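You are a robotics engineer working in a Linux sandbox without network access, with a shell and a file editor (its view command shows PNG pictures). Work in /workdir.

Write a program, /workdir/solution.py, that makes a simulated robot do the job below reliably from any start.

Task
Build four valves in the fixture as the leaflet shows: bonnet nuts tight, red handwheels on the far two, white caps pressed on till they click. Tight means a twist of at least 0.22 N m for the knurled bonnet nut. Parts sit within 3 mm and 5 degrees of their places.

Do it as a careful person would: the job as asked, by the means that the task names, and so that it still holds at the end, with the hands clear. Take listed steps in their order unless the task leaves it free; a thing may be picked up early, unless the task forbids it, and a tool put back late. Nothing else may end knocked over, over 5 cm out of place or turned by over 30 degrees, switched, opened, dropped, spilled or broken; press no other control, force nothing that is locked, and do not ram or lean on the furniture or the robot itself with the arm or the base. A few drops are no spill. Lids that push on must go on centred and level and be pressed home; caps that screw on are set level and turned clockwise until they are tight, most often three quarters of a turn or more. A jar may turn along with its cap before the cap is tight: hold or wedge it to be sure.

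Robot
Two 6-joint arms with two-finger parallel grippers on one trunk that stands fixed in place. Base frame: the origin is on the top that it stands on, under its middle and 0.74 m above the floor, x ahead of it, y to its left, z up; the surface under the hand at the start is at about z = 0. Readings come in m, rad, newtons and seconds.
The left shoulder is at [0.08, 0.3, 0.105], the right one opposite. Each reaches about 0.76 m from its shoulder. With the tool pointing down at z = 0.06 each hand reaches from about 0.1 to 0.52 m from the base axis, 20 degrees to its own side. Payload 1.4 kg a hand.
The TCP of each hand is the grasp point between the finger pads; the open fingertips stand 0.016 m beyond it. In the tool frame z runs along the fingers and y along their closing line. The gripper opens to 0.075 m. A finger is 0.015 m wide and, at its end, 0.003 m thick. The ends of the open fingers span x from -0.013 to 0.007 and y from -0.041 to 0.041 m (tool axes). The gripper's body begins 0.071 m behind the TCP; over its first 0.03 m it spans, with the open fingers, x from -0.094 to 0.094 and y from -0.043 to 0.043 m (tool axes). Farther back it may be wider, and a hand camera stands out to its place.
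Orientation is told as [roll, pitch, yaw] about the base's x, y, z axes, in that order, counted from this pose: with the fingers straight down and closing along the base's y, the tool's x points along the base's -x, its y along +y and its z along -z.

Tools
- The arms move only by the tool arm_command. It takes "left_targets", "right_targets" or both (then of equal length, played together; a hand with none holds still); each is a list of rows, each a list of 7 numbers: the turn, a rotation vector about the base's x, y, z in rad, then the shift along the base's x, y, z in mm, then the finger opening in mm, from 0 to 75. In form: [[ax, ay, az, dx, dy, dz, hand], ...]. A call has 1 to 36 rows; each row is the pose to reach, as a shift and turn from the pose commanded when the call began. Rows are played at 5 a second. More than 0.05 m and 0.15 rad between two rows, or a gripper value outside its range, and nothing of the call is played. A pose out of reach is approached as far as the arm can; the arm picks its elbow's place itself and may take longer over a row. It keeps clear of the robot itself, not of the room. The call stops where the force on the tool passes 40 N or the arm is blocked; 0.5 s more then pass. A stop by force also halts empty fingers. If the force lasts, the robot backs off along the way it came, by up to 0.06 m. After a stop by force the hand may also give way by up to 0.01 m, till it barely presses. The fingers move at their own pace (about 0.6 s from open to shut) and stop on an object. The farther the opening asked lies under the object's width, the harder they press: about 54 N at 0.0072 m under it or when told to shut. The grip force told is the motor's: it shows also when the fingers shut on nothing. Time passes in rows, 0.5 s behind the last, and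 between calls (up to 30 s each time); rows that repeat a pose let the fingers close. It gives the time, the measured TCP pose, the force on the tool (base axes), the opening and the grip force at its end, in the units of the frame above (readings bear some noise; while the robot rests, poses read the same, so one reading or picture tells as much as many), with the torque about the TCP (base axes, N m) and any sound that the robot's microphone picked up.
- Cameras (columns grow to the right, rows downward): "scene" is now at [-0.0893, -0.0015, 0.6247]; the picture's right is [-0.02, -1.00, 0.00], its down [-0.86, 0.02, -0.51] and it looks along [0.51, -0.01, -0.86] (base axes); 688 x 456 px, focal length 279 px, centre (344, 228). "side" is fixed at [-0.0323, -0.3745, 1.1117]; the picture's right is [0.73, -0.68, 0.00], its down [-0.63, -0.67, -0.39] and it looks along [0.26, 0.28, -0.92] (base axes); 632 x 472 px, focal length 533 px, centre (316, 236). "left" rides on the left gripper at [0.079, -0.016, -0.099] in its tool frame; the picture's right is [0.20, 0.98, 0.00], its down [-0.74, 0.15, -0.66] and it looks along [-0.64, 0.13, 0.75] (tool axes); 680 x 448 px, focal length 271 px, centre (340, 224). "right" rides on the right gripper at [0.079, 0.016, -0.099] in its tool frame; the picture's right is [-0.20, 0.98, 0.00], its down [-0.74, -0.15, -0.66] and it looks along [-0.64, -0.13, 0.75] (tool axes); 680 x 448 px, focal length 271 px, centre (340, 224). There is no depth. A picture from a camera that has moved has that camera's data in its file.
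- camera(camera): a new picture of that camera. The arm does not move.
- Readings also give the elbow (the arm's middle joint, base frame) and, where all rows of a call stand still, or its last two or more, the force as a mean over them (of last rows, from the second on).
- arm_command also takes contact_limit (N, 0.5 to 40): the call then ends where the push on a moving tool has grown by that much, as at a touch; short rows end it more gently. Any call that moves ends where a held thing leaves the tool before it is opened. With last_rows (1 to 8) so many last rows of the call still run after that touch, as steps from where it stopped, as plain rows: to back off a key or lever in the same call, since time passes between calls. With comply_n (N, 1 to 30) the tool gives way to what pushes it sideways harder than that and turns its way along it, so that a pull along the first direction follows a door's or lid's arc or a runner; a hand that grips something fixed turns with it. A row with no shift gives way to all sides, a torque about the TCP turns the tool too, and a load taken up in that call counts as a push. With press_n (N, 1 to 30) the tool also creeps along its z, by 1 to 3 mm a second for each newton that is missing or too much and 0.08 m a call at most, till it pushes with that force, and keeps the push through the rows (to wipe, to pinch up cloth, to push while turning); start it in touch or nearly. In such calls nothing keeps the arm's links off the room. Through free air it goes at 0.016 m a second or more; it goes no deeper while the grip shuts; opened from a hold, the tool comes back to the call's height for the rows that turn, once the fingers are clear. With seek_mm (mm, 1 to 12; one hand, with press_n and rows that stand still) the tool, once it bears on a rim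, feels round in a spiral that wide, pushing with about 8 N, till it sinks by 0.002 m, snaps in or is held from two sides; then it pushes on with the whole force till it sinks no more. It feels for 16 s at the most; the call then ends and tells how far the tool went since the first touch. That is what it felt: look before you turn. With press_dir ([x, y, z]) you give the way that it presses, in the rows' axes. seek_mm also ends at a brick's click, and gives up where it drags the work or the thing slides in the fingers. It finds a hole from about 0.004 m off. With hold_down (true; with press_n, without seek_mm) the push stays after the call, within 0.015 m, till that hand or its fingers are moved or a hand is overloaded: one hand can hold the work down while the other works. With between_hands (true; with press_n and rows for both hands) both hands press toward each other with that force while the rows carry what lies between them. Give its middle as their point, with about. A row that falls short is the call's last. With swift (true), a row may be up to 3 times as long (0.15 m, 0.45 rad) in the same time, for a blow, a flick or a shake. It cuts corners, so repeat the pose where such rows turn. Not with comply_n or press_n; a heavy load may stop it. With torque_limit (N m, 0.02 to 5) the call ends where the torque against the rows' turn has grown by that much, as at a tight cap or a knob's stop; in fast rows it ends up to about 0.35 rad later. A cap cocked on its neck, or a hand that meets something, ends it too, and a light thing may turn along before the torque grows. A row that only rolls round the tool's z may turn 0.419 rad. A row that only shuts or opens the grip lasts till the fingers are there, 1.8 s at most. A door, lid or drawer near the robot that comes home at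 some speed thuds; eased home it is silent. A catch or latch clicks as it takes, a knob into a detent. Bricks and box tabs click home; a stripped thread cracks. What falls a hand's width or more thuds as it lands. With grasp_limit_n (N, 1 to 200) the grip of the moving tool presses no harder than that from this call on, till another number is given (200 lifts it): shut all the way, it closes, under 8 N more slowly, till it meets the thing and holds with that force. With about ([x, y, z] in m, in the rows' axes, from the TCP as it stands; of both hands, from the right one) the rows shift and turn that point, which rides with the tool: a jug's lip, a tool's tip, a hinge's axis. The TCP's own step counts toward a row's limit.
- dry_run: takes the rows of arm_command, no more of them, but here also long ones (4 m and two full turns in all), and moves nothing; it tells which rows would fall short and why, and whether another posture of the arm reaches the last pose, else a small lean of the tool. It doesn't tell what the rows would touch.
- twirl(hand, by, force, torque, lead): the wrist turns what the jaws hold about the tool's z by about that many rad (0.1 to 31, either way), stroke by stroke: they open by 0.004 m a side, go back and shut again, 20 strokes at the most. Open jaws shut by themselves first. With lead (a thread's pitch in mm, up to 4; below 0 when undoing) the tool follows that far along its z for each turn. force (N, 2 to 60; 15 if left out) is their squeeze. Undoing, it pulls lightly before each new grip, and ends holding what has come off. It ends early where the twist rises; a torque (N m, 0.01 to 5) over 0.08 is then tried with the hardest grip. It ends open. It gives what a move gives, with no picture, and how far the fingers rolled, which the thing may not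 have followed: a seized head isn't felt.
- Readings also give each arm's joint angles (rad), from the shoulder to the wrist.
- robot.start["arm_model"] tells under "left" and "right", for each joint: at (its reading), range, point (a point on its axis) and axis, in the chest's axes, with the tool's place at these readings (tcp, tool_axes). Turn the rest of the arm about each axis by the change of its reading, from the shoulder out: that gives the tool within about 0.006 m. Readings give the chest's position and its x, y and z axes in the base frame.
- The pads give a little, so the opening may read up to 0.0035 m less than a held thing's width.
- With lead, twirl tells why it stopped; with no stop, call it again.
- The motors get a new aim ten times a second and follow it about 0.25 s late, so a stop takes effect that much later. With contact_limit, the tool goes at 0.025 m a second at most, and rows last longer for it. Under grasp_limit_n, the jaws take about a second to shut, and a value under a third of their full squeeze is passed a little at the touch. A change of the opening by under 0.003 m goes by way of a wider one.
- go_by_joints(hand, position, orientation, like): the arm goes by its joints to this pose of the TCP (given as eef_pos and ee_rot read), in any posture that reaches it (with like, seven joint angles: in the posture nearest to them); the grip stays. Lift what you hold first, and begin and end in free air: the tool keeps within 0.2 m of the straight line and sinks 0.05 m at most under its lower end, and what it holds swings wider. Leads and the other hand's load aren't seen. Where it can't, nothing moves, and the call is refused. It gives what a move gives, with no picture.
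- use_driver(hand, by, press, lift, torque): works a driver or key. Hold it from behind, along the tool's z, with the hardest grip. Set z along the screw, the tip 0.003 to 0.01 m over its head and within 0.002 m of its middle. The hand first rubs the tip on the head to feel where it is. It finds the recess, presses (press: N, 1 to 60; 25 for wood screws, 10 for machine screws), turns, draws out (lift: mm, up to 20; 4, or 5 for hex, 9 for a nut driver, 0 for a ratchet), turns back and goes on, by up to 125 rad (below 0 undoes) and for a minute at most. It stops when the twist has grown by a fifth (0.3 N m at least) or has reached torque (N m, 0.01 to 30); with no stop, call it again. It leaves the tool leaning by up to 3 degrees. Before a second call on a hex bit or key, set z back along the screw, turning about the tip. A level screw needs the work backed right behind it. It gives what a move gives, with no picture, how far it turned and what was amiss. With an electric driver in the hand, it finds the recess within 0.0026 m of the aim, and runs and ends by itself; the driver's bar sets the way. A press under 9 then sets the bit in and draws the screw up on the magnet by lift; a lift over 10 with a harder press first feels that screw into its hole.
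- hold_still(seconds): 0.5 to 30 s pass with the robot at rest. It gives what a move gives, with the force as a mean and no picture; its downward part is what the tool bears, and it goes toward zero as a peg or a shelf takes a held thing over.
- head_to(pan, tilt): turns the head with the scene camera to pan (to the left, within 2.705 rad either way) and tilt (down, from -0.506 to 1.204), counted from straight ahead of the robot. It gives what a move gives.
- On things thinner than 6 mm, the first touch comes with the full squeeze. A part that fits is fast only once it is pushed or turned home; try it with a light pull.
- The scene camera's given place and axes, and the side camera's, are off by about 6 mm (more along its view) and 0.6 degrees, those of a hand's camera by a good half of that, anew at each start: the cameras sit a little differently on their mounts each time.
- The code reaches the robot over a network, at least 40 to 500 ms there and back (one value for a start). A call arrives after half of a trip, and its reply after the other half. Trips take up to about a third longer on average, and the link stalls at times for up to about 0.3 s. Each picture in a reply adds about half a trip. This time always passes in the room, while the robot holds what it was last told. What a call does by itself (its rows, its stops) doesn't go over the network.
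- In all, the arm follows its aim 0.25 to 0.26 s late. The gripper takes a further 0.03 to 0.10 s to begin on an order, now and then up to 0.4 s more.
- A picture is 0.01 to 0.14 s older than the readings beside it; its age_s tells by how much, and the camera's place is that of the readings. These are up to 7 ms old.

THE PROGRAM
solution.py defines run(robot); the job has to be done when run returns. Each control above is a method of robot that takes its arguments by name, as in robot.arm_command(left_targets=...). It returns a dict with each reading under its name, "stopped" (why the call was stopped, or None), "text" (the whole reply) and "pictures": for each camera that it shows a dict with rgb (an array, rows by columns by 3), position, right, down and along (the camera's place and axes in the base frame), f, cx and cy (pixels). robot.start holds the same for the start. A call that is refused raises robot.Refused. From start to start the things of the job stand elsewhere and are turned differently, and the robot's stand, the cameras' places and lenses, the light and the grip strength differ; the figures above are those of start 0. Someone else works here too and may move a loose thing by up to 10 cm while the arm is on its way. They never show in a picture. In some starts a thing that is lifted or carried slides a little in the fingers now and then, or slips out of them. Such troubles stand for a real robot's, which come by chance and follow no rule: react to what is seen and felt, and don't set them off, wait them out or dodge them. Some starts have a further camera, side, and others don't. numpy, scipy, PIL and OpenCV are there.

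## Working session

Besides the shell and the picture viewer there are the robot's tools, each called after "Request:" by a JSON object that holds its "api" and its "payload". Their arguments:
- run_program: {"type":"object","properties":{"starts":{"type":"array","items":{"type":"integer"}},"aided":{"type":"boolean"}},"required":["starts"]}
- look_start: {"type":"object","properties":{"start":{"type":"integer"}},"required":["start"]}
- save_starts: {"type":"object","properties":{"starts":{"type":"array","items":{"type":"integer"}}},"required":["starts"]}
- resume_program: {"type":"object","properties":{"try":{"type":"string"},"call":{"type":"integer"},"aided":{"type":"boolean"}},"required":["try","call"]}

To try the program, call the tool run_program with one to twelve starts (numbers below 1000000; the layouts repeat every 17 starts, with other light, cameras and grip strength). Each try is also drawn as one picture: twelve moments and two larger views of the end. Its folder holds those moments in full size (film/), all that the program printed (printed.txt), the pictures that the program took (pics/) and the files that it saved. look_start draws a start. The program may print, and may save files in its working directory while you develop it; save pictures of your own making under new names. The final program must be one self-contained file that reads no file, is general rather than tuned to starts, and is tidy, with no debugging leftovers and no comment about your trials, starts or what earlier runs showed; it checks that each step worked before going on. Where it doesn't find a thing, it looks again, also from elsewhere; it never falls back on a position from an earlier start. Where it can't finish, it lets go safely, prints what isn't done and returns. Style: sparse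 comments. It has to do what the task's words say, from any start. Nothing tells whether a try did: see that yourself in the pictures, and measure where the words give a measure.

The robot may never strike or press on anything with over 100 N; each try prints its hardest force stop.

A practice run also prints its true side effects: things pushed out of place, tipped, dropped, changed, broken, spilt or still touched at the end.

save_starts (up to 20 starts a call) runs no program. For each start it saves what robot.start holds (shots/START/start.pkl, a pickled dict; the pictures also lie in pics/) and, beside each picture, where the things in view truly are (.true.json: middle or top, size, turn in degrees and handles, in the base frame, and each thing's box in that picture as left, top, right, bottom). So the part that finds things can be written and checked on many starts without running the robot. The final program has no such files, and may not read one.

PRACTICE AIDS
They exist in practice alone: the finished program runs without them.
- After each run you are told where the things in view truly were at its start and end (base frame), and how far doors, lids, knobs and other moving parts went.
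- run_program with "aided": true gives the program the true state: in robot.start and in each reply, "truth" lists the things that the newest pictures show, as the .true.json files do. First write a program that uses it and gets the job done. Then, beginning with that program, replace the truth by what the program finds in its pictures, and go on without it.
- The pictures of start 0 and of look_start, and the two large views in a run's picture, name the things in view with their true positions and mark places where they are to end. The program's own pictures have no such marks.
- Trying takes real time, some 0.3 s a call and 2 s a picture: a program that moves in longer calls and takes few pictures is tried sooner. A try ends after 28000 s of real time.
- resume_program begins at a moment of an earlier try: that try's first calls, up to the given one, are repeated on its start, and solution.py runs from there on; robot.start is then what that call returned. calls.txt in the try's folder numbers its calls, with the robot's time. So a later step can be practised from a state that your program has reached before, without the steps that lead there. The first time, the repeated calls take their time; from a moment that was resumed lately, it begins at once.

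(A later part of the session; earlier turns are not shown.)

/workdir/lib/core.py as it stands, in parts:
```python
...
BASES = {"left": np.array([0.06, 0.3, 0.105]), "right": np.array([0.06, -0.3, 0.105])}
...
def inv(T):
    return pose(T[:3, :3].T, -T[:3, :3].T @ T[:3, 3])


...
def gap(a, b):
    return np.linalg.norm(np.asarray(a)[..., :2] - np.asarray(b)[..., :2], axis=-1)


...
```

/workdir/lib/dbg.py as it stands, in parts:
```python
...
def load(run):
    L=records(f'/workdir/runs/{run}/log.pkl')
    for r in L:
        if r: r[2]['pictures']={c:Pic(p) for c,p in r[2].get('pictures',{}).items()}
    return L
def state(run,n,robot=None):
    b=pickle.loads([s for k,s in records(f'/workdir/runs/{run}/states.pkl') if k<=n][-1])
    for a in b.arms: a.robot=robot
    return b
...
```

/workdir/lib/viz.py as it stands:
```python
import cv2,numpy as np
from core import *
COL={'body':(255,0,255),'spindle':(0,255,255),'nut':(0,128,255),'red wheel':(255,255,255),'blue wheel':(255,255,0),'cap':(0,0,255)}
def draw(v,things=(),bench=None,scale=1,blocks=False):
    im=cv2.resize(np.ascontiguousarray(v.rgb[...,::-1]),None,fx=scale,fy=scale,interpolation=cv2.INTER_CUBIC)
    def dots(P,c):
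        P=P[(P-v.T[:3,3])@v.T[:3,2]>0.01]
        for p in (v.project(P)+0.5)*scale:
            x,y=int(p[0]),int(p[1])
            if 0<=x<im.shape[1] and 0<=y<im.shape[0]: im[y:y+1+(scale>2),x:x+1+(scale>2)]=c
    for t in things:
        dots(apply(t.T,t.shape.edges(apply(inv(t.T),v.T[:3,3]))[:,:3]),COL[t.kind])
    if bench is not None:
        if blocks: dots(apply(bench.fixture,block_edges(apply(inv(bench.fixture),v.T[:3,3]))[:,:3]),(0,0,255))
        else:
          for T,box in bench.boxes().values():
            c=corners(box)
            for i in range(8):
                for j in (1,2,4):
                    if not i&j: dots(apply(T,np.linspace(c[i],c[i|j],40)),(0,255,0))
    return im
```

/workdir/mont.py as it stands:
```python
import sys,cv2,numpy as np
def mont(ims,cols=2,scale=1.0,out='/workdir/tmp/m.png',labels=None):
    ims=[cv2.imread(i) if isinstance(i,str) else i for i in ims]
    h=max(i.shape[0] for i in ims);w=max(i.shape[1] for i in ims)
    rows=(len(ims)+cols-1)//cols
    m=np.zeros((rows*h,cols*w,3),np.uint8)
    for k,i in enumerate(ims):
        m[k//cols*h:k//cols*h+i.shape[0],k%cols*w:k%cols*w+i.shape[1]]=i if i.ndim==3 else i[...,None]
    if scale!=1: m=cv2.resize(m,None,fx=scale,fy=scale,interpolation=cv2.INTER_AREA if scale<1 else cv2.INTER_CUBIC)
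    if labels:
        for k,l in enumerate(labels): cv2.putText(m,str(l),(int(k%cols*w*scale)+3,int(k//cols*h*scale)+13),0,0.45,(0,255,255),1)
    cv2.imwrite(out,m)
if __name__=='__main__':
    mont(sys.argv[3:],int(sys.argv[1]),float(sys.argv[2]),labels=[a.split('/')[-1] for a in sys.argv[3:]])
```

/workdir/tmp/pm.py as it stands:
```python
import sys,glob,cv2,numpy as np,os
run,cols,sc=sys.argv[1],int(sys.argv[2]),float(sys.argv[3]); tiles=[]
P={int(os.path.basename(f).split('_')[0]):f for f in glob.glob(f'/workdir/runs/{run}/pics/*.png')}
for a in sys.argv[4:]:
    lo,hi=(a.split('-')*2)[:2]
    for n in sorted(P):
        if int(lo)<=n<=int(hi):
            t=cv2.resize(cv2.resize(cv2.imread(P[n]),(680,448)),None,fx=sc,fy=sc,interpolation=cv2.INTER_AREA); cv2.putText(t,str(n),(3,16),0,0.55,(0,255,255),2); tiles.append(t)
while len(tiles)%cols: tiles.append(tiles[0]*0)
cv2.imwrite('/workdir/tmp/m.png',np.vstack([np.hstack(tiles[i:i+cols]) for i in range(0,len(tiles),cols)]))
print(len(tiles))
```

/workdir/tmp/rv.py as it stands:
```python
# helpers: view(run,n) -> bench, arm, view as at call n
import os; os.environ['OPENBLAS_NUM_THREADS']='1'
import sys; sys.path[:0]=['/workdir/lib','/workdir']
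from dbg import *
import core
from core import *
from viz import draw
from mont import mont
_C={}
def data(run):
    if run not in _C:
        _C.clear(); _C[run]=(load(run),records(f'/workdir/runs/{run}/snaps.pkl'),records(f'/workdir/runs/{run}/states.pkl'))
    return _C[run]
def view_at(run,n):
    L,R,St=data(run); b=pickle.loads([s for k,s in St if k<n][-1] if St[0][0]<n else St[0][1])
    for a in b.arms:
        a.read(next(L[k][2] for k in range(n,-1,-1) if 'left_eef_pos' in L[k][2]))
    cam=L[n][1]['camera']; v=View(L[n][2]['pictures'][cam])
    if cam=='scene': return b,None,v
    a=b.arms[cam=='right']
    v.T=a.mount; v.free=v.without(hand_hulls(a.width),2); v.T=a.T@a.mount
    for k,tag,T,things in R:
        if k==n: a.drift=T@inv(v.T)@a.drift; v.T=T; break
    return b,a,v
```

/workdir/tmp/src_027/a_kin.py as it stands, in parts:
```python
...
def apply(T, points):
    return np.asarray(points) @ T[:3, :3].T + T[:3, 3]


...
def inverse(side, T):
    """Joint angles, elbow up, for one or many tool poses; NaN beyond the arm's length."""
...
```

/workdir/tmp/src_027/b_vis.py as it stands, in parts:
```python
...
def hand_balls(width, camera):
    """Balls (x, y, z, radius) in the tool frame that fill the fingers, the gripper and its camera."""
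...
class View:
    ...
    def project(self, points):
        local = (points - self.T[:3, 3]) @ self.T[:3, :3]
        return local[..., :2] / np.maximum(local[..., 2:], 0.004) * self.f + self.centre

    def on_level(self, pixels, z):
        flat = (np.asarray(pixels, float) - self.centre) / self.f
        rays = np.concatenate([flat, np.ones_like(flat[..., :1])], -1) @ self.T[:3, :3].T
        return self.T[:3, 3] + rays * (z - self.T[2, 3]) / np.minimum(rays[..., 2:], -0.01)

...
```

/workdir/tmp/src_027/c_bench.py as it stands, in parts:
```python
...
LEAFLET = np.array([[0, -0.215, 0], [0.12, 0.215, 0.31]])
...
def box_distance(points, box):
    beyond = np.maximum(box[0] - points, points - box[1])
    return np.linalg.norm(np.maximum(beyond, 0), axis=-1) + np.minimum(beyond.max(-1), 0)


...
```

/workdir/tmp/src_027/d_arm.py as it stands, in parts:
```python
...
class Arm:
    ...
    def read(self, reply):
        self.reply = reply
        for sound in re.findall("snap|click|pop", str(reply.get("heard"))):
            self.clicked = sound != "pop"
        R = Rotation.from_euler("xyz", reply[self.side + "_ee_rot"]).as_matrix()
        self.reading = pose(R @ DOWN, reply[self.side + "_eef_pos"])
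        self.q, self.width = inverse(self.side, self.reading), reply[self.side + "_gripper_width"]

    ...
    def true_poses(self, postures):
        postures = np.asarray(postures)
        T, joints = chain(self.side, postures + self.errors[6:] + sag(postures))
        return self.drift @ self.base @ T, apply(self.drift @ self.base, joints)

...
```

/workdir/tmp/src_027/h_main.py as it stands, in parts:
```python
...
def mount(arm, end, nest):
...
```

View /workdir/tmp/m.png

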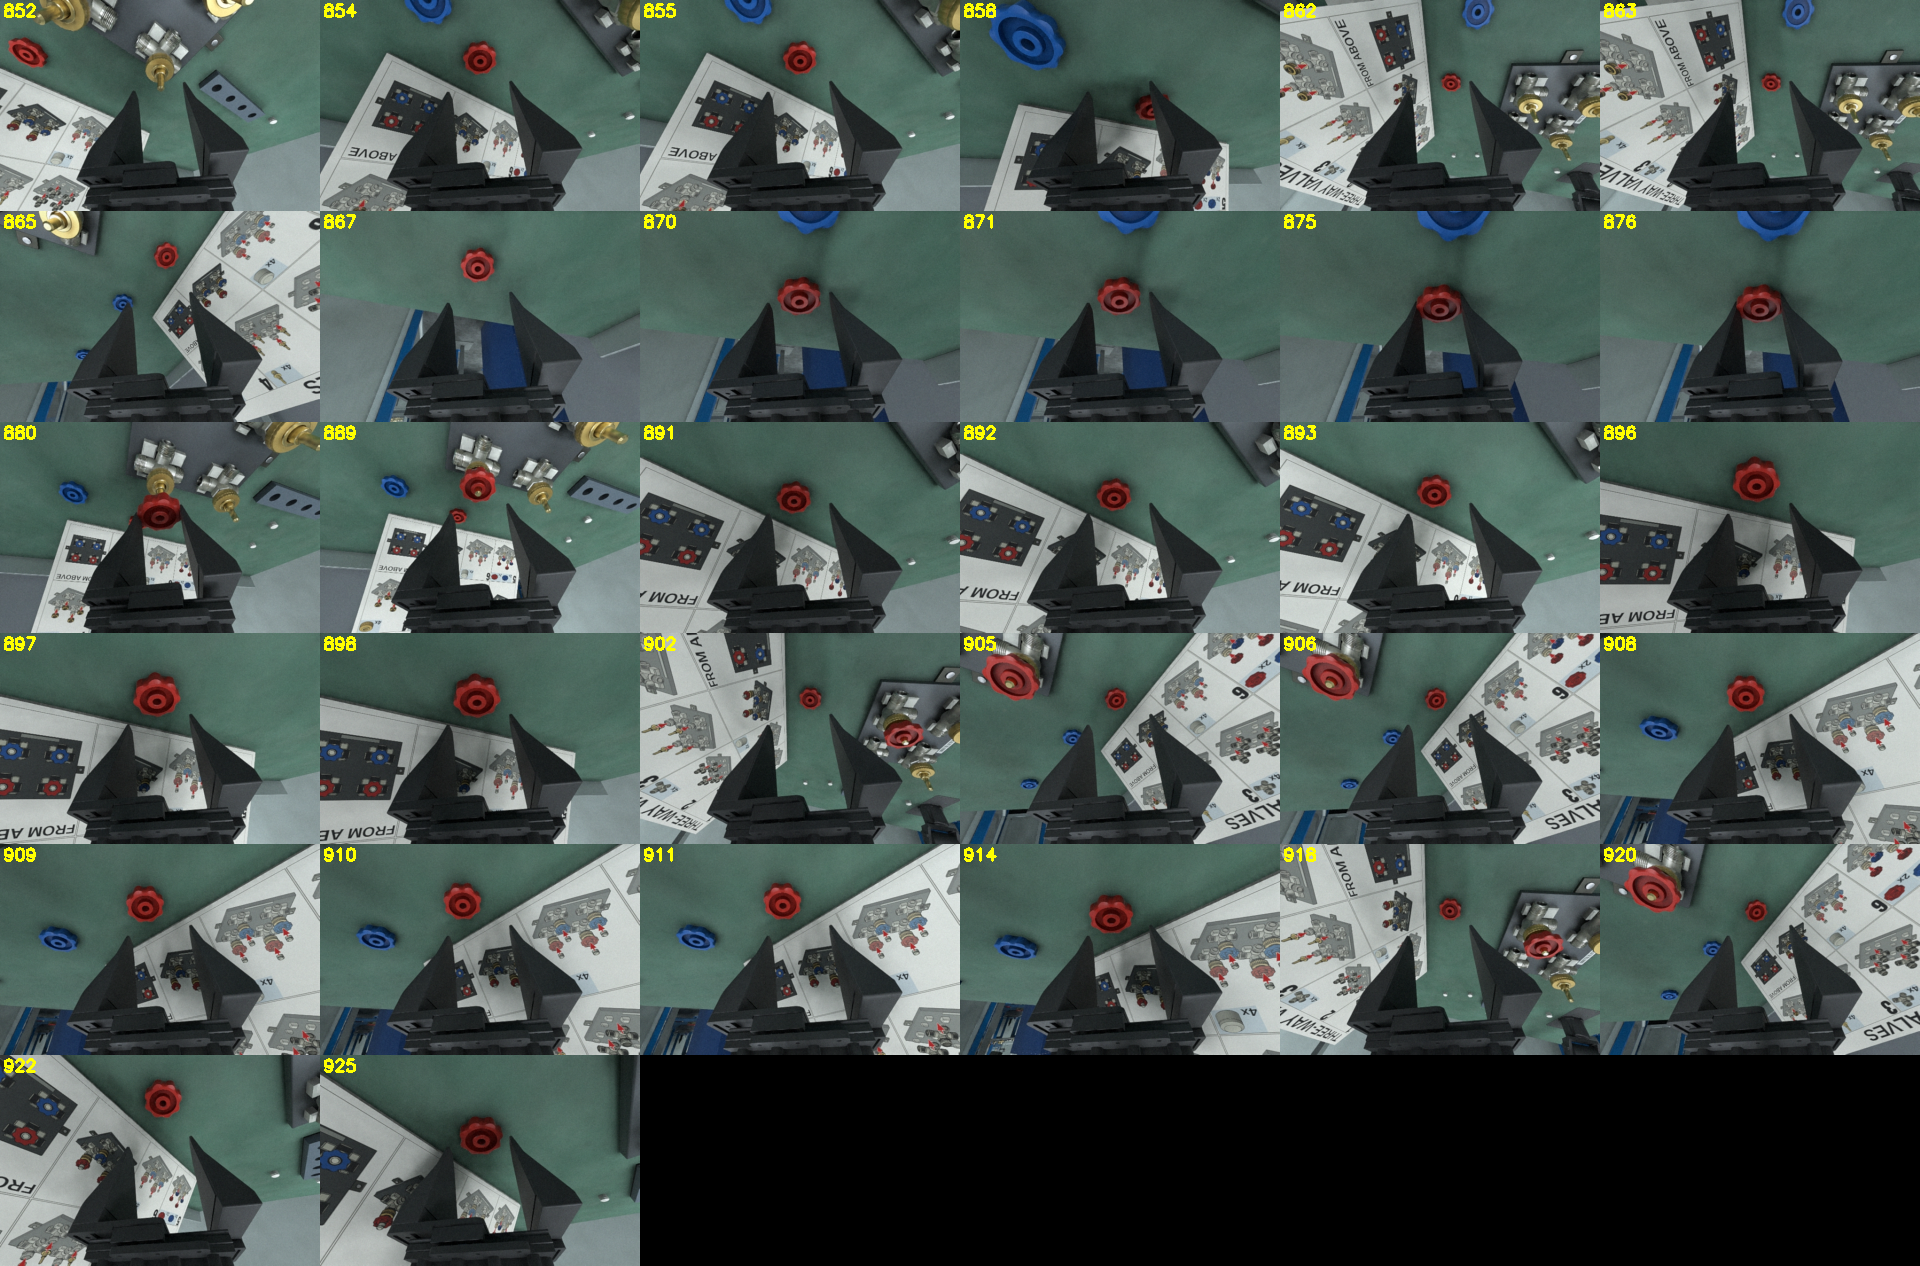

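```bash
cd /workdir/tmp && cat ../runs/027_start204/pics/896_right.json; echo; cat > y6.py <<'EOF'
from rv import *
import json,glob
b=state('025_start1003',100); mount=b.arms[1].told_mount
def pic(run,n):
    f=glob.glob(f'/workdir/runs/{run}/pics/{n:03d}_*.png')[0]; j=json.load(open(f[:-3]+'json')); return f,j
for n in (855,858,863,865,867,871,876,891,892,893,896,897,898,902,906,908,909,910,911,914,918,920,922,925):
    f,j=pic('027_start204',n); im=cv2.imread(f)[...,::-1].astype(int)
    red=((im[...,0]>1.8*im[...,1])&(im[...,0]>30)).astype(np.uint8)
    k,l,s,c=cv2.connectedComponentsWithStats(red); ok=[i for i in range(1,k) if s[i,4]>600]; i=min(ok,key=lambda i:abs(c[i,0]-345))
    mid=s[i,:2]+s[i,2:4]/2
    g=lambda *ks: next(j[k] for k in ks if k in j)
    v=View({'rgb':im.astype(np.uint8),**j}) if 'along' in j else None
    T=v.T@inv(mount)
    print(n,'wheel',v.on_level(mid,0.008)*1000,'w',s[i,2],'tcp',T[:3,3]*1000,'lean %.1f'%np.degrees(np.arcsin(-T[2,0])),inverse('right',T))
EOF
python3 y6.py; sed -n '888,916p' ../runs/027_start204/calls.txt
```

```text
{"position": [0.4352, -0.1372, 0.1149], "right": [-0.2982, 0.9478, 0.1132], "down": [0.4752, 0.0446, 0.8787], "along": [0.8278, 0.3159, -0.4637], "f": 270.7, "cx": 340.0, "cy": 224.0, "age_s": 0.026}
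855 wheel [ 509.16  -154.215    8.   ] w 69 tcp [ 499.833 -166.227   96.468] lean 15.6 [ 0.292  0.699 -0.59  -0.354  0.121  0.434]
858 wheel [ 540.582 -106.488    8.   ] w 41 tcp [ 499.494 -160.934   32.013] lean 15.3 [ 0.294  0.706 -0.346 -0.617  0.08   0.174]
863 wheel [541.206 -88.478   8.   ] w 40 tcp [ 505.552 -198.432  180.608] lean 4.7 [ 0.316  0.551 -0.65  -0.198  0.003  1.298]
865 wheel [541.611 -93.571   8.   ] w 51 tcp [ 477.695 -117.056  181.237] lean 4.5 [ 0.319  0.542 -0.638 -0.204  0.001 -1.3  ]
867 wheel [ 434.123 -584.609    8.   ] w 70 tcp [ 424.84  -578.967  100.06 ] lean 14.8 [-0.673  0.679 -0.569 -0.371 -0.05  -0.415]
871 wheel [ 429.052 -584.318    8.   ] w 90 tcp [ 425.191 -579.565   35.426] lean 14.3 [-0.674  0.691 -0.333 -0.61  -0.049 -0.414]
876 wheel [ 426.591 -582.786    8.   ] w 97 tcp [ 424.16  -579.632   23.84 ] lean 14.5 [-0.675  0.692 -0.289 -0.658 -0.051 -0.414]
891 wheel [568.363 -79.659   8.   ] w 72 tcp [ 520.544 -103.486   95.9  ] lean 17.6 [ 0.397  0.924 -0.984 -0.231  0.102  0.327]
892 wheel [560.617 -83.674   8.   ] w 73 tcp [ 519.926 -103.988   95.442] lean 17.4 [ 0.397  0.923 -0.981 -0.229  0.102  0.328]
893 wheel [554.658 -86.523   8.   ] w 72 tcp [ 520.099 -103.863   95.654] lean 17.5 [ 0.397  0.923 -0.982 -0.23   0.102  0.328]
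896 wheel [ 523.412 -100.078    8.   ] w 100 tcp [538.843 -97.4    52.102] lean 22.0 [ 0.383  0.859 -0.675 -0.563  0.078  0.09 ]
897 wheel [525.307 -99.375   8.   ] w 100 tcp [537.352 -97.968  49.956] lean 21.6 [ 0.383  0.859 -0.666 -0.564  0.078  0.09 ]
898 wheel [526.29  -99.072   8.   ] w 100 tcp [537.081 -97.994  49.625] lean 21.6 [ 0.383  0.859 -0.665 -0.564  0.078  0.089]
902 wheel [536.329 -88.831   8.   ] w 45 tcp [ 508.444 -152.883  176.691] lean 4.9 [ 0.406  0.611 -0.726 -0.195  0.003  1.297]
906 wheel [537.339 -92.212   8.   ] w 46 tcp [473.784 -73.904 177.822] lean 4.8 [ 0.409  0.599 -0.709 -0.208  0.003 -1.295]
908 wheel [ 564.791 -100.314    8.   ] w 79 tcp [546.955 -89.112 103.398] lean 16.6 [ 0.379  0.951 -1.045 -0.247 -0.117 -0.944]
909 wheel [ 560.483 -100.033    8.   ] w 79 tcp [546.1   -89.345 101.876] lean 16.5 [ 0.379  0.95  -1.04  -0.248 -0.117 -0.944]
910 wheel [553.329 -98.569   8.   ] w 79 tcp [545.822 -89.633 101.016] lean 16.3 [ 0.378  0.955 -1.045 -0.243 -0.117 -0.944]
911 wheel [546.547 -97.997   8.   ] w 79 tcp [543.18  -90.396  96.14 ] lean 15.8 [ 0.379  0.954 -1.027 -0.243 -0.117 -0.944]
914 wheel [528.63  -96.709   8.   ] w 92 tcp [533.664 -97.768  48.385] lean 17.6 [ 0.399  0.894 -0.735 -0.417 -0.199 -0.959]
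918 wheel [536.13  -88.817   8.   ] w 46 tcp [ 506.842 -151.519  177.684] lean 4.5 [ 0.413  0.606 -0.722 -0.196 -0.008  1.29 ]
920 wheel [537.898 -92.614   8.   ] w 46 tcp [472.31  -72.678 177.931] lean 4.8 [ 0.413  0.597 -0.707 -0.207  0.002 -1.295]
922 wheel [532.644 -94.962   8.   ] w 78 tcp [ 535.886 -100.603   99.086] lean 20.1 [ 0.395  0.954 -1.047 -0.23   0.152  0.591]
925 wheel [ 526.343 -101.381    8.   ] w 91 tcp [ 527.297 -105.329   38.44 ] lean 16.2 [ 0.392  0.942 -0.789 -0.39   0.155  0.592]
888 1368.5 s arm_command
889 1370.0 s arm_command
890 1370.0 s camera
891 1371.3 s arm_command
892 1376.6 s arm_command
893 1376.7 s camera
894 1377.9 s arm_command
895 1378.7 s arm_command
896 1379.5 s arm_command
897 1380.5 s arm_command
898 1381.5 s arm_command
899 1382.7 s arm_command
900 1383.5 s arm_command
901 1384.4 s arm_command
902 1385.2 s arm_command
903 1386.2 s arm_command
904 1387.2 s arm_command
905 1388.4 s arm_command
906 1389.2 s arm_command
907 1390.0 s arm_command
908 1391.0 s arm_command
909 1392.1 s arm_command
910 1393.2 s arm_command
911 1394.0 s arm_command
912 1394.9 s arm_command
913 1395.8 s arm_command
914 1396.8 s arm_command
915 1397.8 s arm_command
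916 1398.8 s arm_command
```

```bash
cd /workdir && python3 tmp/pm.py 027_start204 2 1 891 893 908 911 898 914; grep -n camera runs/027_start204/calls.txt | sed -n '/^8[0-9][0-9]:/,$p' | head -70 | cut -d: -f2 | awk '{printf "%s@%s ", $1, $2}'; echo; ls runs/027_start204/pics | grep png | sort -n | tail -3; for n in 891 892 893 908 909 910 911; do cat runs/027_start204/pics/${n}_right.json; echo; done; tail -2 runs/027_start204/calls.txt
```

```text
6
801@1252.8 805@1258.2 806@1258.3 808@1263.7 810@1268.4 813@1271.8 814@1271.9 818@1275.4 819@1275.6 823@1285.9 832@1294.6 834@1297.3 835@1297.4 836@1297.6 839@1302.3 840@1302.5 841@1302.6 845@1308.2 847@1313.6 848@1313.8 850@1316.5 851@1316.6 852@1316.8 853@1316.9 856@1321.5 860@1328.5 862@1333.7 864@1338.4 867@1341.8 870@1344.5 873@1350.7 882@1360.0 884@1363.7 887@1367.4 890@1370.0 893@1376.7 920@1402.9 922@1407.0 925@1410.6 926@1410.8 930@1414.3 934@1425.1 944@1435.1 947@1447.0 950@1450.5 953@1452.8 956@1459.4 963@1466.5 965@1472.3 968@1475.7 971@1477.9 974@1485.5 986@1496.6 988@1501.7 991@1505.2 995@1508.2 998@1516.8 1009@1527.2 1013@1536.7 1017@1541.3 1020@1543.4 1024@1550.2 1035@1572.3 1036@1572.5 1040@1576.0 1044@1579.0 1045@1579.2 1049@1586.3 1056@1593.4 
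1106_right.png
1110_right.png
1117_right.png
{"position": [0.4318, -0.162, 0.1664], "right": [-0.5173, 0.8536, 0.0615], "down": [0.4771, 0.228, 0.8488], "along": [0.7104, 0.4684, -0.5252], "f": 270.7, "cx": 340.0, "cy": 224.0, "age_s": 0.042}
{"position": [0.4314, -0.1624, 0.1663], "right": [-0.5172, 0.8536, 0.0617], "down": [0.4796, 0.2294, 0.8469], "along": [0.7089, 0.4677, -0.5281], "f": 270.7, "cx": 340.0, "cy": 224.0, "age_s": 0.023}
{"position": [0.4315, -0.1623, 0.1664], "right": [-0.5172, 0.8536, 0.0615], "down": [0.4788, 0.229, 0.8475], "along": [0.7094, 0.4679, -0.5272], "f": 270.7, "cx": 340.0, "cy": 224.0, "age_s": 0.03}
{"position": [0.4591, -0.033, 0.1769], "right": [0.6628, 0.7022, 0.2602], "down": [0.2675, -0.5465, 0.7935], "along": [0.6994, -0.4563, -0.5501], "f": 270.7, "cx": 340.0, "cy": 224.0, "age_s": 0.033}
{"position": [0.4586, -0.0331, 0.1757], "right": [0.6639, 0.7028, 0.2555], "down": [0.2715, -0.545, 0.7933], "along": [0.6967, -0.4573, -0.5526], "f": 270.7, "cx": 340.0, "cy": 224.0, "age_s": 0.04}
{"position": [0.4586, -0.0333, 0.1751], "right": [0.6649, 0.7031, 0.2523], "down": [0.2744, -0.5441, 0.7929], "along": [0.6946, -0.458, -0.5547], "f": 270.7, "cx": 340.0, "cy": 224.0, "age_s": 0.034}
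{"position": [0.4571, -0.0336, 0.1712], "right": [0.6685, 0.7048, 0.2373], "down": [0.2869, -0.5388, 0.7921], "along": [0.6861, -0.4614, -0.5624], "f": 270.7, "cx": 340.0, "cy": 224.0, "age_s": 0.052}
1056 1593.4 s camera
1057 1598.5 s arm_command
```

View /workdir/tmp/m.png

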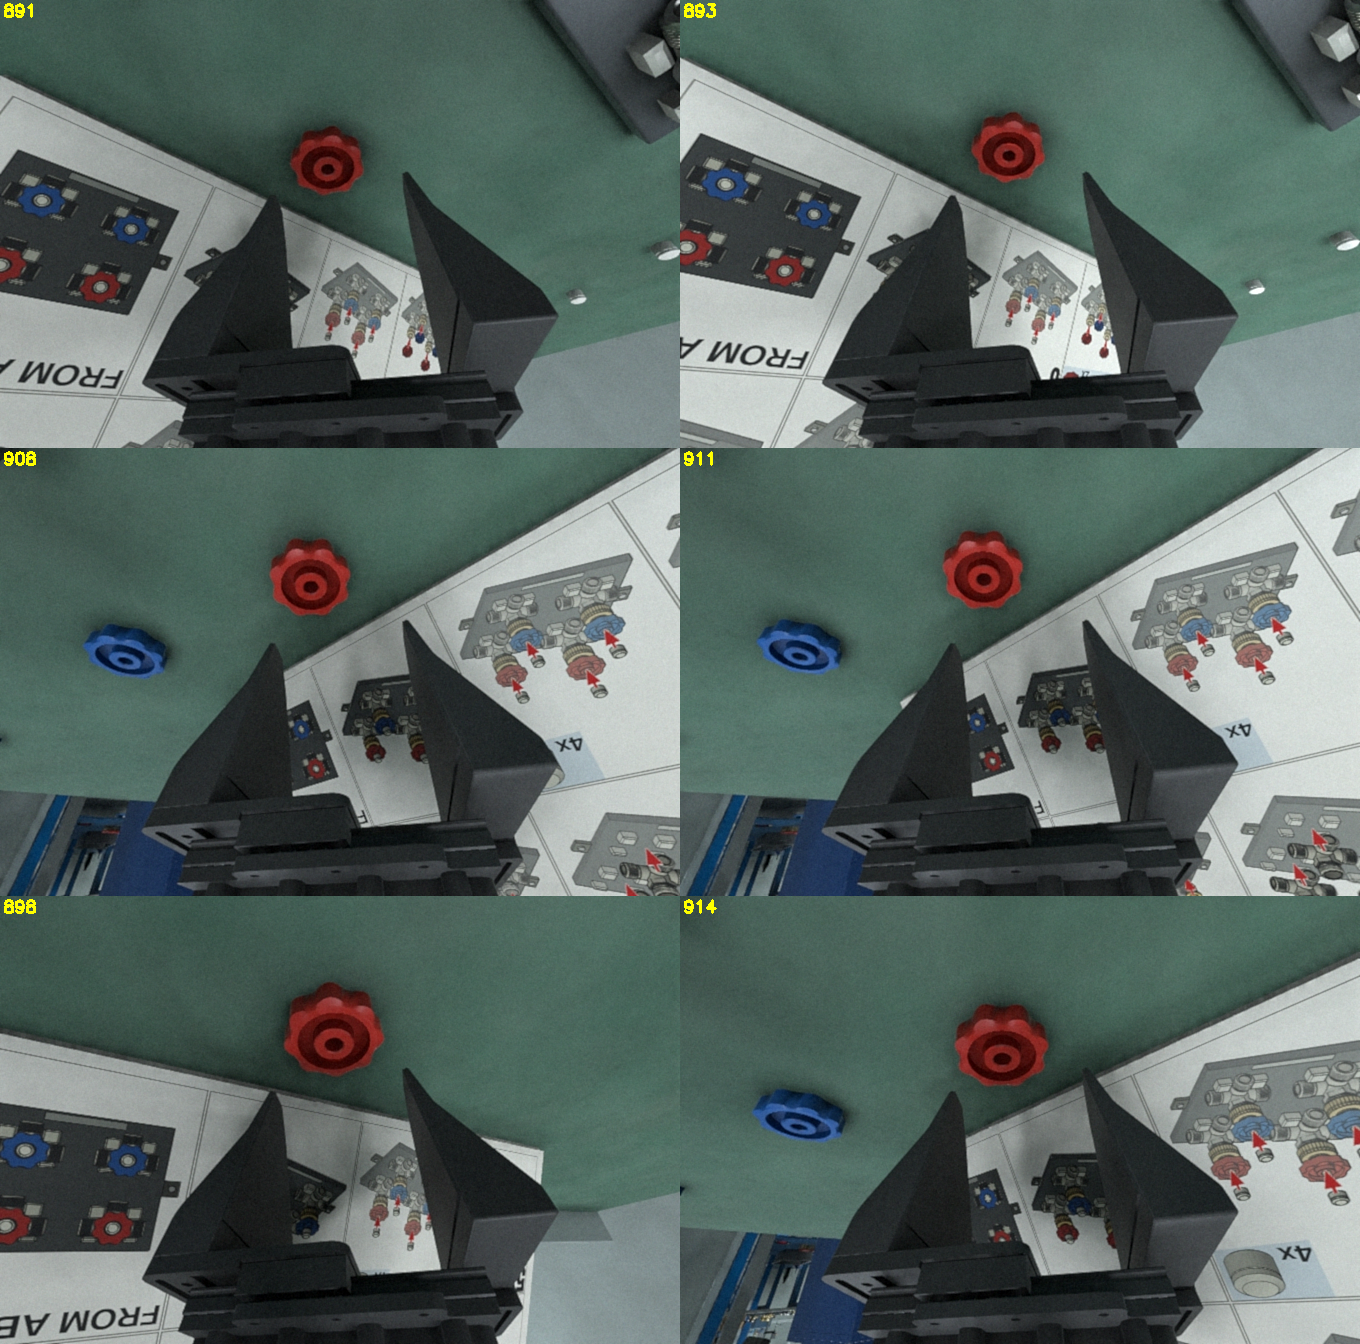

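```bash
cd /workdir/tmp && cat > y7.py <<'EOF'
from rv import *
import json,glob
b=state('025_start1003',100); a=b.arms[1]; mount=a.told_mount
print(b.leaflet[:3,3],b.fixture[:3,3],a.errors)
def clear(a,b,T):
    balls=hand_balls(0.06,a.mount[:,3]); p=apply(T,balls[:,:3])
    d=box_distance(apply(inv(b.leaflet),p),LEAFLET)-balls[:,3]; k=d.argmin(); return d[k],balls[k]
for n in (855,858,891,898,908,911,914,922,925):
    j=json.load(open(f'/workdir/runs/027_start204/pics/{n}_right.json'))
    T=View({'rgb':np.zeros((9,9,3),np.uint8),**j}).T@inv(mount)
    Tt=a.true_poses([inverse('right',T)])[0][0]
    print(n,Tt[:3,3],clear(a,b,Tt))
rows=[]
for r in sorted(glob.glob('/workdir/runs/02[235]_start*')):
    run=os.path.basename(r)
    try: b=state(run,200)
    except Exception: continue
    L=load(run)
    for n,(name,kw,o) in enumerate(L):
        if name=='camera' and kw['camera']!='scene' and L[n-1][0]!='camera' and n>80:
            a=b.arms[kw['camera']=='right']; k=n-1
            while 'left_eef_pos' not in L[k][2]: k-=1
            a.read(L[k][2]); m=1
            while n+m<len(L) and L[n+m][0]=='camera': m+=1
            d,ball=clear(a,b,a.T)
            rows.append((run,n,d,m,gap(a.T[:3,3],BASES[a.side]),a.T[2,3],a.q[2],*L[k][2][a.side+'_ft_force']))
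pickle.dump(rows,open('y7.pkl','wb'))
for r in sorted(rows,key=lambda r:r[2])[:40]: print(r[0],r[1],np.round(r[2:],3))
print('many pictures')
for r in rows:
    if r[3]>2: print(r[0],r[1],np.round(r[2:],3))
import collections
print(collections.Counter((r[0],r[3]) for r in rows if r[3]>1))
EOF
time python3 y7.py
```

```text
[ 0.585 -0.07   0.   ] [ 0.322 -0.051  0.   ] [-0.001 -0.014  0.005  0.02   0.005 -0.003  0.002 -0.003  0.003  0.084 -0.029  0.033]
855 [ 0.499 -0.172  0.094] (np.float64(0.07996928694564158), array([-0.006, -0.032,  0.014,  0.002]))
858 [ 0.499 -0.167  0.03 ] (np.float64(0.04312650000960844), array([-0.093, -0.036, -0.062,  0.004]))
891 [ 0.521 -0.111  0.093] (np.float64(0.06566892446215776), array([-0.006, -0.032,  0.014,  0.002]))
898 [ 0.538 -0.105  0.045] (np.float64(0.030377183786708662), array([-0.006, -0.032,  0.014,  0.002]))
908 [ 0.546 -0.096  0.097] (np.float64(0.05686915955484544), array([-0.006,  0.032,  0.014,  0.002]))
911 [ 0.542 -0.097  0.091] (np.float64(0.05617032403661181), array([-0.006,  0.032,  0.014,  0.002]))
914 [ 0.533 -0.105  0.045] (np.float64(0.03757624434143452), array([-0.006,  0.032,  0.014,  0.002]))
922 [ 0.537 -0.108  0.095] (np.float64(0.05203958267024627), array([-0.006, -0.032,  0.014,  0.002]))
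925 [ 0.529 -0.113  0.036] (np.float64(0.02714790195440313), array([-0.006, -0.032,  0.014,  0.002]))
023_start73 267 [-0.007  1.     0.529  0.048 -0.911  0.9   -0.1    0.3  ]
022_start39 318 [-0.004  1.     0.524  0.043 -0.861 -1.5    1.7    0.8  ]
023_start73 261 [-0.     1.     0.528  0.06  -0.961 11.8   -1.9    2.8  ]
022_start56 254 [-0.     1.     0.537  0.047 -0.894 -2.7    0.5    0.   ]
022_start39 313 [  0.001   2.      0.521   0.059  -0.94  -16.      3.4    -3.8  ]
025_start1018 747 [ 0.002  1.     0.571  0.018 -0.502 -0.8   -0.4    0.8  ]
022_start32 781 [ 0.002  1.     0.563  0.035 -0.573 -7.3    0.4    0.1  ]
025_start1018 744 [ 0.002  1.     0.571  0.037 -0.559  1.2    1.     1.9  ]
022_start56 249 [  0.004   1.      0.535   0.062  -0.947 -15.5     2.9    -4.   ]
025_start1018 741 [ 0.004  1.     0.569  0.097 -0.825  9.5    0.     1.9  ]
022_start32 794 [ 0.004  2.     0.608  0.035 -0.897  9.1   -1.6    1.8  ]
022_start32 799 [ 0.005  1.     0.609  0.019 -0.838 -1.4    0.6    0.4  ]
022_start32 790 [  0.005   2.      0.607   0.097  -1.028 -16.2     3.2    -3.6  ]
022_start32 777 [ 0.005  2.     0.555  0.097 -0.776  7.6   -0.7    0.7  ]
023_start62 797 [ 0.008  1.     0.521  0.019 -0.834 -2.9    0.2    0.6  ]
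023_start73 716 [ 0.01   1.     0.48   0.019 -0.728  0.     0.1    0.2  ]
022_start39 995 [ 0.01   1.     0.475  0.019 -0.687  0.9   -0.4   -0.4  ]
022_start39 310 [ 0.013  1.     0.524  0.095 -0.996 -5.7    1.2   -2.   ]
023_start62 543 [ 0.014  1.     0.554  0.019 -0.92  -2.4    0.9    0.5  ]
022_start39 967 [ 0.015  1.     0.471  0.02  -0.669  0.9   -0.1    0.7  ]
022_start56 246 [  0.016   1.      0.537   0.098  -0.986 -14.1     2.8    -4.8  ]
023_start73 258 [ 0.016  1.     0.524  0.098 -0.909  7.9   -1.3    3.5  ]
022_start56 713 [ 0.017  1.     0.486  0.022 -0.701  0.4    0.3    0.6  ]
023_start73 691 [ 0.017  1.     0.473  0.018 -0.642  2.6   -0.6    0.7  ]
025_start1004 354 [ 0.018  1.     0.48   0.019 -0.487 -2.7   -1.1    0.8  ]
022_start39 963 [ 0.018  2.     0.465  0.036 -0.654 12.3   -0.7    1.9  ]
023_start62 794 [ 0.02   1.     0.519  0.037 -0.919  1.3   -1.8    1.7  ]
023_start73 713 [ 0.02   1.     0.478  0.036 -0.778  2.5   -0.5    2.5  ]
022_start48 694 [ 0.02   1.     0.523  0.021 -0.947  3.2   -2.6    1.3  ]
023_start62 540 [ 0.021  1.     0.557  0.035 -1.015 -1.9    1.    -0.1  ]
023_start73 687 [ 0.022  1.     0.474  0.035 -0.698  6.9   -0.4    1.9  ]
023_start52 433 [ 0.023  1.     0.483  0.022 -0.479  0.1    0.3   -0.3  ]
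022_start47 907 [ 0.023  1.     0.493  0.019 -0.525 -0.4   -0.4    0.5  ]
022_start56 694 [ 0.023  1.     0.483  0.021 -0.654 -7.2    1.1    0.7  ]
023_start55 522 [ 0.024  1.     0.493  0.018 -0.625 -2.8    0.7    0.3  ]
025_start1004 349 [ 0.024  1.     0.477  0.028 -0.51   5.     1.3    0.9  ]
022_start39 991 [ 0.024  1.     0.471  0.038 -0.717  0.1   -0.4    0.2  ]
025_start1011 926 [ 0.025  1.     0.467  0.021 -0.643 -2.9   -0.2   -0.4  ]
023_start60 790 [ 0.026  1.     0.557  0.018 -0.727 -2.1   -2.2    0.8  ]
023_start52 429 [ 0.026  1.     0.482  0.028 -0.503  3.7    1.7    1.6  ]
many pictures
022_start20 146 [ 0.258  3.     0.288  0.095  0.262 -3.8   -5.3   -3.2  ]
022_start20 693 [ 0.195  3.     0.37   0.124 -0.326 -6.1    3.6   -4.5  ]
022_start20 847 [ 0.064  3.     0.455  0.036 -0.438  3.    -1.8    1.5  ]
022_start23 507 [ 0.077  3.     0.49   0.092 -0.653  5.2   -0.5    0.4  ]
022_start23 680 [ 0.308  3.     0.445  0.149 -0.309  2.4    5.4    2.9  ]
022_start29 244 [ 0.113  3.     0.411  0.06  -0.141  0.6    1.2    1.3  ]
022_start29 642 [ 0.115  4.     0.414  0.035 -0.096  8.4    0.9    2.1  ]
022_start30 814 [ 0.089  3.     0.456  0.036 -0.343  0.9    0.5    1.8  ]
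022_start30 853 [ 0.307  4.     0.363  0.138 -0.26  -3.5   -5.2   -3.2  ]
022_start31 304 [ 0.092  3.     0.488  0.095 -0.871  0.5    0.7    0.9  ]
022_start31 1153 [ 0.121  4.     0.521  0.034 -0.813 -4.9    7.1   -1.2  ]
022_start32 112 [ 0.217  3.     0.384  0.068 -0.126  3.2   -3.6    2.3  ]
022_start47 561 [ 0.113  3.     0.472  0.09  -1.115 -3.    -0.3   -1.3  ]
022_start47 566 [ 0.091  3.     0.481  0.035 -0.641 -6.4    0.2   -0.1  ]
022_start47 743 [0.431 3.    0.303 0.095 0.448 1.    2.2   1.3  ]
022_start48 844 [  0.111   4.      0.507   0.031  -0.794 -10.     12.5    -3.1  ]
022_start48 915 [ 0.169  4.     0.404  0.034 -0.056  1.4   -0.3    2.3  ]
023_start51 136 [  0.103   3.      0.546   0.094  -0.97  -12.5    -9.2    -5.7  ]
023_start51 141 [ 0.079  3.     0.555  0.064 -0.98  11.9    9.1    2.6  ]
023_start52 598 [ 0.242  3.     0.43   0.15  -0.675 -5.3   -7.5   -5.1  ]
023_start60 258 [ 0.07   3.     0.53   0.055 -0.79   5.2    2.3    1.   ]
023_start62 405 [ 0.132  3.     0.459  0.031 -0.396  3.7   -1.3    2.   ]
023_start65 124 [  0.337   3.      0.522   0.096  -1.061   4.7   -11.4     3.4  ]
023_start65 235 [ 0.277  3.     0.359  0.095  0.015 -1.4   -0.3    1.1  ]
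023_start65 507 [ 0.078  3.     0.533  0.092 -1.058 -6.7    4.8   -3.3  ]
023_start65 860 [ 0.364  3.     0.371  0.095 -0.092  0.     0.4    1.4  ]
023_start65 933 [0.214 3.    0.375 0.02  0.19  1.3   0.2   1.2  ]
023_start67 275 [ 0.068  3.     0.512  0.061 -0.793 11.5   -5.4    1.7  ]
023_start73 727 [ 0.188  3.     0.36   0.166 -0.373 -4.2    2.5   -2.2  ]
025_start1002 188 [ 0.067  3.     0.512  0.049 -0.751 -1.3    1.4   -1.4  ]
025_start1003 129 [ 0.094  3.     0.543  0.091 -0.928 -9.6   -7.9   -5.4  ]
025_start1003 645 [ 0.228  3.     0.429  0.137 -0.613  3.5    3.1    1.4  ]
025_start1006 748 [ 0.225  3.     0.413  0.152 -0.764 -3.5   -3.3   -2.5  ]
025_start1009 163 [ 0.246  3.     0.419  0.058 -0.265  2.6    1.     1.2  ]
025_start1009 396 [ 0.08   3.     0.478  0.097 -0.905 -5.7   -2.5   -2.3  ]
025_start1018 182 [ 0.146  3.     0.322  0.091  0.126  0.8    0.    -2.   ]
025_start1018 599 [ 0.109  3.     0.378  0.096 -0.162 -5.2   -0.1   -1.3  ]
025_start1018 611 [ 0.188  3.     0.361  0.139 -0.257  5.3    4.3    3.2  ]
025_start1018 698 [ 0.27   4.     0.336  0.035  0.273  0.4   -0.8    1.3  ]
Counter({('023_start67', 2): 63, ('022_start27', 2): 36, ('022_start23', 2): 35, ('025_start1019', 2): 32, ('025_start1005', 2): 31, ('023_start78', 2): 29, ('022_start32', 2): 28, ('022_start47', 2): 28, ('025_start67', 2): 27, ('023_start51', 2): 25, ('022_start20', 2): 23, ('022_start30', 2): 21, ('023_start62', 2): 19, ('025_start1011', 2): 18, ('025_start1018', 2): 18, ('022_start39', 2): 16, ('023_start60', 2): 16, ('025_start1009', 2): 16, ('022_start25', 2): 14, ('023_start65', 2): 14, ('023_start73', 2): 14, ('022_start31', 2): 13, ('023_start52', 2): 13, ('023_start61', 2): 13, ('025_start1002', 2): 13, ('025_start1003', 2): 13, ('022_start48', 2): 12, ('025_start1015',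 2): 11, ('022_start29', 2): 10, ('025_start1006', 2): 10, ('022_start56', 2): 7, ('023_start53', 2): 7, ('023_start55', 2): 7, ('025_start1007', 2): 7, ('025_start1004', 2): 6, ('023_start65', 3): 5, ('023_start58', 2): 4, ('022_start20', 3): 3, ('022_start47', 3): 3, ('025_start1018', 3): 3, ('022_start23', 3): 2, ('022_start48', 4): 2, ('023_start51', 3): 2, ('025_start1003', 3): 2, ('025_start1009', 3): 2, ('022_start29', 3): 1, ('022_start29', 4): 1, ('022_start30', 3): 1, ('022_start30', 4): 1, ('022_start31', 3): 1, ('022_start31', 4): 1, ('022_start32', 3): 1, ('023_start52', 3): 1, ('023_start60', 3): 1, ('023_start62', 3): 1, ('023_start67', 3): 1, ('023_start73', 3): 1, ('025_start1002', 3): 1, ('025_start1006', 3): 1, ('025_start1018', 4): 1})
real	0m11.998s
user	0m8.103s
sys	0m2.524s
```

```bash
cd /workdir/tmp && cat > y8.py <<'EOF'
from rv import *
import json,glob
b=state('025_start1003',100)
rows=[]
for r in sorted(glob.glob('/workdir/runs/02[2357]_start*')):
    run=os.path.basename(r)
    P={int(os.path.basename(f).split('_')[0]):f for f in glob.glob(r+'/pics/*.png') if 'scene' not in f and 'side' not in f}
    for n in sorted(P):
        if n+1 in P and n>20 and P[n][-8:]==P[n+1][-8:]:
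            side='left' if 'left' in P[n] else 'right'
            V=[]
            for k in (n,n+1):
                j=json.load(open(P[k][:-3]+'json')); v=View({'rgb':np.zeros((9,9,3),np.uint8),**j}); v.g=cv2.imread(P[k],0); V.append(v)
            pts=cv2.goodFeaturesToTrack(V[0].g[:170],60,0.03,8)
            if pts is None or len(pts)<4: continue
            p2,ok,_=cv2.calcOpticalFlowPyrLK(V[0].g,V[1].g,pts,None)
            pred=V[1].project(V[0].on_level(pts[:,0],0.02))
            res=np.median(p2[:,0]-pred,0); fl=np.median(p2[:,0]-pts[:,0],0)
            q=[inverse(side,v.T@inv(b.arms[side=='right'].told_mount)) for v in V]
            rows.append((run,n,side,res,fl,q[0],q[1]-q[0],n+2 in P))
pickle.dump(rows,open('y8.pkl','wb'))
m=np.array([np.linalg.norm(r[3]) for r in rows]); print(len(m),np.percentile(m,[50,75,90,95,99]))
for r in sorted(rows,key=lambda r:-np.linalg.norm(r[3]))[:40]: print(r[0],r[1],r[2],r[3].round(1),r[4].round(1),r[5].round(2),'pitch %.2f'%r[5][1:4].sum(),(r[6]*1000).round(),r[7])
EOF
time python3 y8.py
```

```text
1175 [ 0.136  0.461  1.233  1.963 11.723]
022_start47 620 right [34.5 -1.7] [32.3 -9. ] [-0.19  0.87 -0.62 -0.45 -0.01 -0.08] pitch -0.20 [ 1.  0. -9.  0. -0. -1.] True
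023_start62 343 right [32.4  0.2] [32.4  0.2] [ 1.29  0.58  0.03 -1.35 -0.41 -0.52] pitch -0.75 [0. 0. 0. 0. 0. 0.] False
022_start23 722 right [29.2  1.3] [29.2  1.3] [-0.14  1.02 -0.8  -0.69  0.09  0.08] pitch -0.47 [-0. -0.  0. -0.  0. -0.] False
022_start27 236 right [12.8 19.9] [12.8 19.9] [-1.69 -0.21  0.32 -0.19 -0.01 -1.3 ] pitch -0.08 [ 0. -0. -0.  0. -0. -0.] False
027_start208 88 right [ 5.4 14.6] [ 5.9 15.1] [ 0.27 -0.2   0.32 -0.2  -0.    1.3 ] pitch -0.08 [-3.  1. -1. -1.  0.  2.] False
025_start1018 631 right [  0.1 -15.2] [ -0.2 -14.9] [-1.47 -0.29  0.84 -0.73 -0.12 -0.63] pitch -0.18 [ 1. -0. -0.  0. -0. -0.] False
027_start204 909 right [-11.4  -9.5] [-9.6 -8.3] [ 0.38  0.95 -1.04 -0.25 -0.12 -0.94] pitch -0.34 [-0.  4. -5.  5.  0.  0.] True
027_start200 532 right [  0.6 -14.4] [ -2.2 -22.8] [-0.19  0.97 -0.81 -0.26 -0.   -0.09] pitch -0.09 [  0.   0. -11.  -0.  -0.   0.] True
027_start201 884 right [-10.9   8.8] [-10.9   8.8] [ 0.36  0.94 -0.65 -0.71  0.19  0.31] pitch -0.42 [-0.  0. -0.  0.  0. -0.] False
027_start200 528 right [-0.5 14. ] [-0.4 14.6] [-0.19  0.98 -1.1  -0.07  0.05  0.17] pitch -0.19 [-0.  0.  1.  0. -0. -0.] False
023_start51 164 right [ -3.  -13.5] [ -5.5 -19. ] [ 0.63  0.91 -0.94 -0.45 -0.04 -0.23] pitch -0.48 [ 1.  3. -6. -9. -3. -1.] True
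023_start67 1499 right [13.5  1.4] [13.3  1.4] [-0.62 -0.17  0.29 -0.21 -0.    1.3 ] pitch -0.09 [ 1.  0.  0.  0. -0. -0.] False
027_start204 910 right [-8.6 -7.1] [-0.1 -0. ] [ 0.38  0.95 -1.04 -0.24 -0.12 -0.94] pitch -0.33 [ 1. -0. 17. -0. -0. -0.] False
027_start205 481 right [ 8.4 -6.5] [ 8.4 -6.5] [ 0.8  -0.28  0.89 -0.89  0.22  0.72] pitch -0.27 [-0.  0. -0. -0. -0. -0.] False
025_start1002 219 left [-3.8 -9. ] [ -2.5 -15.5] [-0.42  0.91 -0.73 -0.47 -0.09 -0.02] pitch -0.28 [-1. -2. -4. -3. -0.  0.] True
027_start204 164 right [-3.2 -9.1] [-0.1 -0.5] [ 0.63  0.9  -0.91 -0.48 -0.04 -0.24] pitch -0.49 [-0. -0. 14.  1.  1.  0.] True
027_start204 891 right [ 1.9 -9.2] [ 1.2 -6.9] [ 0.4   0.92 -0.98 -0.23  0.1   0.33] pitch -0.29 [-0. -1.  3.  1. -0.  1.] True
023_start60 683 right [0.1 9.2] [0.1 9.2] [-1.26 -0.24  0.87 -0.79 -0.14 -0.57] pitch -0.17 [0. 0. 0. 0. 0. 0.] False
023_start60 486 right [-1.   7.9] [-1.   7.9] [-0.6   0.45  0.1  -0.61 -0.21 -1.23] pitch -0.06 [0. 0. 0. 0. 0. 0.] False
027_start204 892 right [ 1.5 -7.7] [ 1.5 -8.4] [ 0.4   0.92 -0.98 -0.23  0.1   0.33] pitch -0.29 [ 0.  0. -1. -0. -0. -0.] False
023_start65 559 left [-0.5 -7.7] [-0.5 -4.2] [-0.63  0.96 -1.05 -0.3  -0.08 -0.43] pitch -0.40 [ 1. -1.  7. -0. -1. -1.] True
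022_start29 696 right [-6.8  2.3] [-0.5  1.4] [ 0.2   0.54 -0.09 -0.64 -0.03 -0.07] pitch -0.18 [-4.  1.  1. -1.  1.  1.] True
027_start204 908 right [-4.9 -4.5] [-2.4 -2.3] [ 0.38  0.95 -1.05 -0.25 -0.12 -0.94] pitch -0.34 [ 0. -0.  6. -0. -0. -0.] True
022_start31 1219 left [5.4 2.7] [3.1 6.7] [-0.85  0.95 -0.8  -0.51  0.13  0.28] pitch -0.36 [-0.  0.  4. -1.  1. -1.] True
022_start29 697 right [ 5.1 -2.4] [ 0. -0.] [ 0.19  0.54 -0.09 -0.64 -0.03 -0.07] pitch -0.18 [ 3. -0.  1. -0.  0. -0.] True
022_start48 903 left [4.4 3.4] [ 0.1 -0.1] [-0.85  0.95 -0.79 -0.51  0.14  0.29] pitch -0.35 [ 3. -3.  2. -1. -0. -0.] True
025_start1002 787 left [ 2.5 -4.7] [ 2.5 -4.7] [-0.26  0.45  0.14 -0.41 -0.44 -1.78] pitch 0.18 [0. 0. 0. 0. 0. 0.] False
022_start31 1218 left [-3.6 -2.2] [ 2.  -0.5] [-0.85  0.95 -0.81 -0.5   0.13  0.28] pitch -0.36 [ 0. -1.  7. -9. -1.  1.] True
023_start53 632 right [ 3.6 -1.7] [ 0.3 -0.2] [ 0.55  0.46  0.08 -0.95 -0.25 -0.53] pitch -0.41 [ 2. -1. -1.  1.  0.  0.] False
022_start48 977 left [3.9 0.6] [-0.2  0.2] [ 0.56  0.51 -0.06 -0.71  0.   -0.32] pitch -0.25 [ 4. -2.  1. -2. -1. -1.] True
027_start204 896 right [0.6 3.9] [ 1.4 10.6] [ 0.38  0.86 -0.67 -0.56  0.08  0.09] pitch -0.38 [ 0. -0.  8. -1.  0. -0.] True
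022_start27 490 right [3.8 0.7] [3.6 0.6] [-1.69 -0.2   0.32 -0.2  -0.01 -1.3 ] pitch -0.08 [-2.  0. -0.  0.  0.  0.] False
023_start65 995 left [-0.4 -3.7] [0.1 0. ] [ 0.63  0.38  0.19 -0.76  0.21  0.9 ] pitch -0.19 [-3.  1.  1. -1.  0.  1.] True
025_start1018 752 right [-3.5 -0.8] [0.3 1.3] [ 1.07  0.28  0.27 -0.76  0.09  0.21] pitch -0.21 [-3. -1.  2.  1.  0.  1.] True
023_start60 293 right [ 3.4 -0.4] [ 0.  -0.2] [ 0.5   0.91 -0.79 -0.52 -0.01  0.  ] pitch -0.39 [ 3.  0. -1. -0.  1.  0.] True
022_start31 1317 left [0.8 3.2] [0.8 0.6] [ 0.63  0.37  0.16 -0.72  0.21  0.9 ] pitch -0.19 [ 2.  1. -1.  0. -1. -1.] False
022_start48 904 left [-2.3 -2.3] [-0.  0.] [-0.85  0.94 -0.79 -0.51  0.14  0.29] pitch -0.35 [-2.  1. -0.  0.  1. -0.] True
022_start47 615 right [-0.2  3.1] [0.  5.7] [-0.2   1.   -1.11 -0.05  0.04  0.18] pitch -0.16 [-0.  3. -0.  3.  0.  0.] True
022_start47 621 right [-3.   0.1] [-3.1 -0.6] [-0.19  0.87 -0.63 -0.45 -0.01 -0.08] pitch -0.21 [ 0.  0. -1.  0. -0. -0.] False
022_start47 915 left [-2.9 -0.1] [-3. -0.] [ 0.23  0.64 -0.24 -0.6   0.03  0.07] pitch -0.19 [ 0.  0. -0.  0.  0.  0.] False
real	0m59.923s
user	0m37.373s
sys	0m4.392s
```

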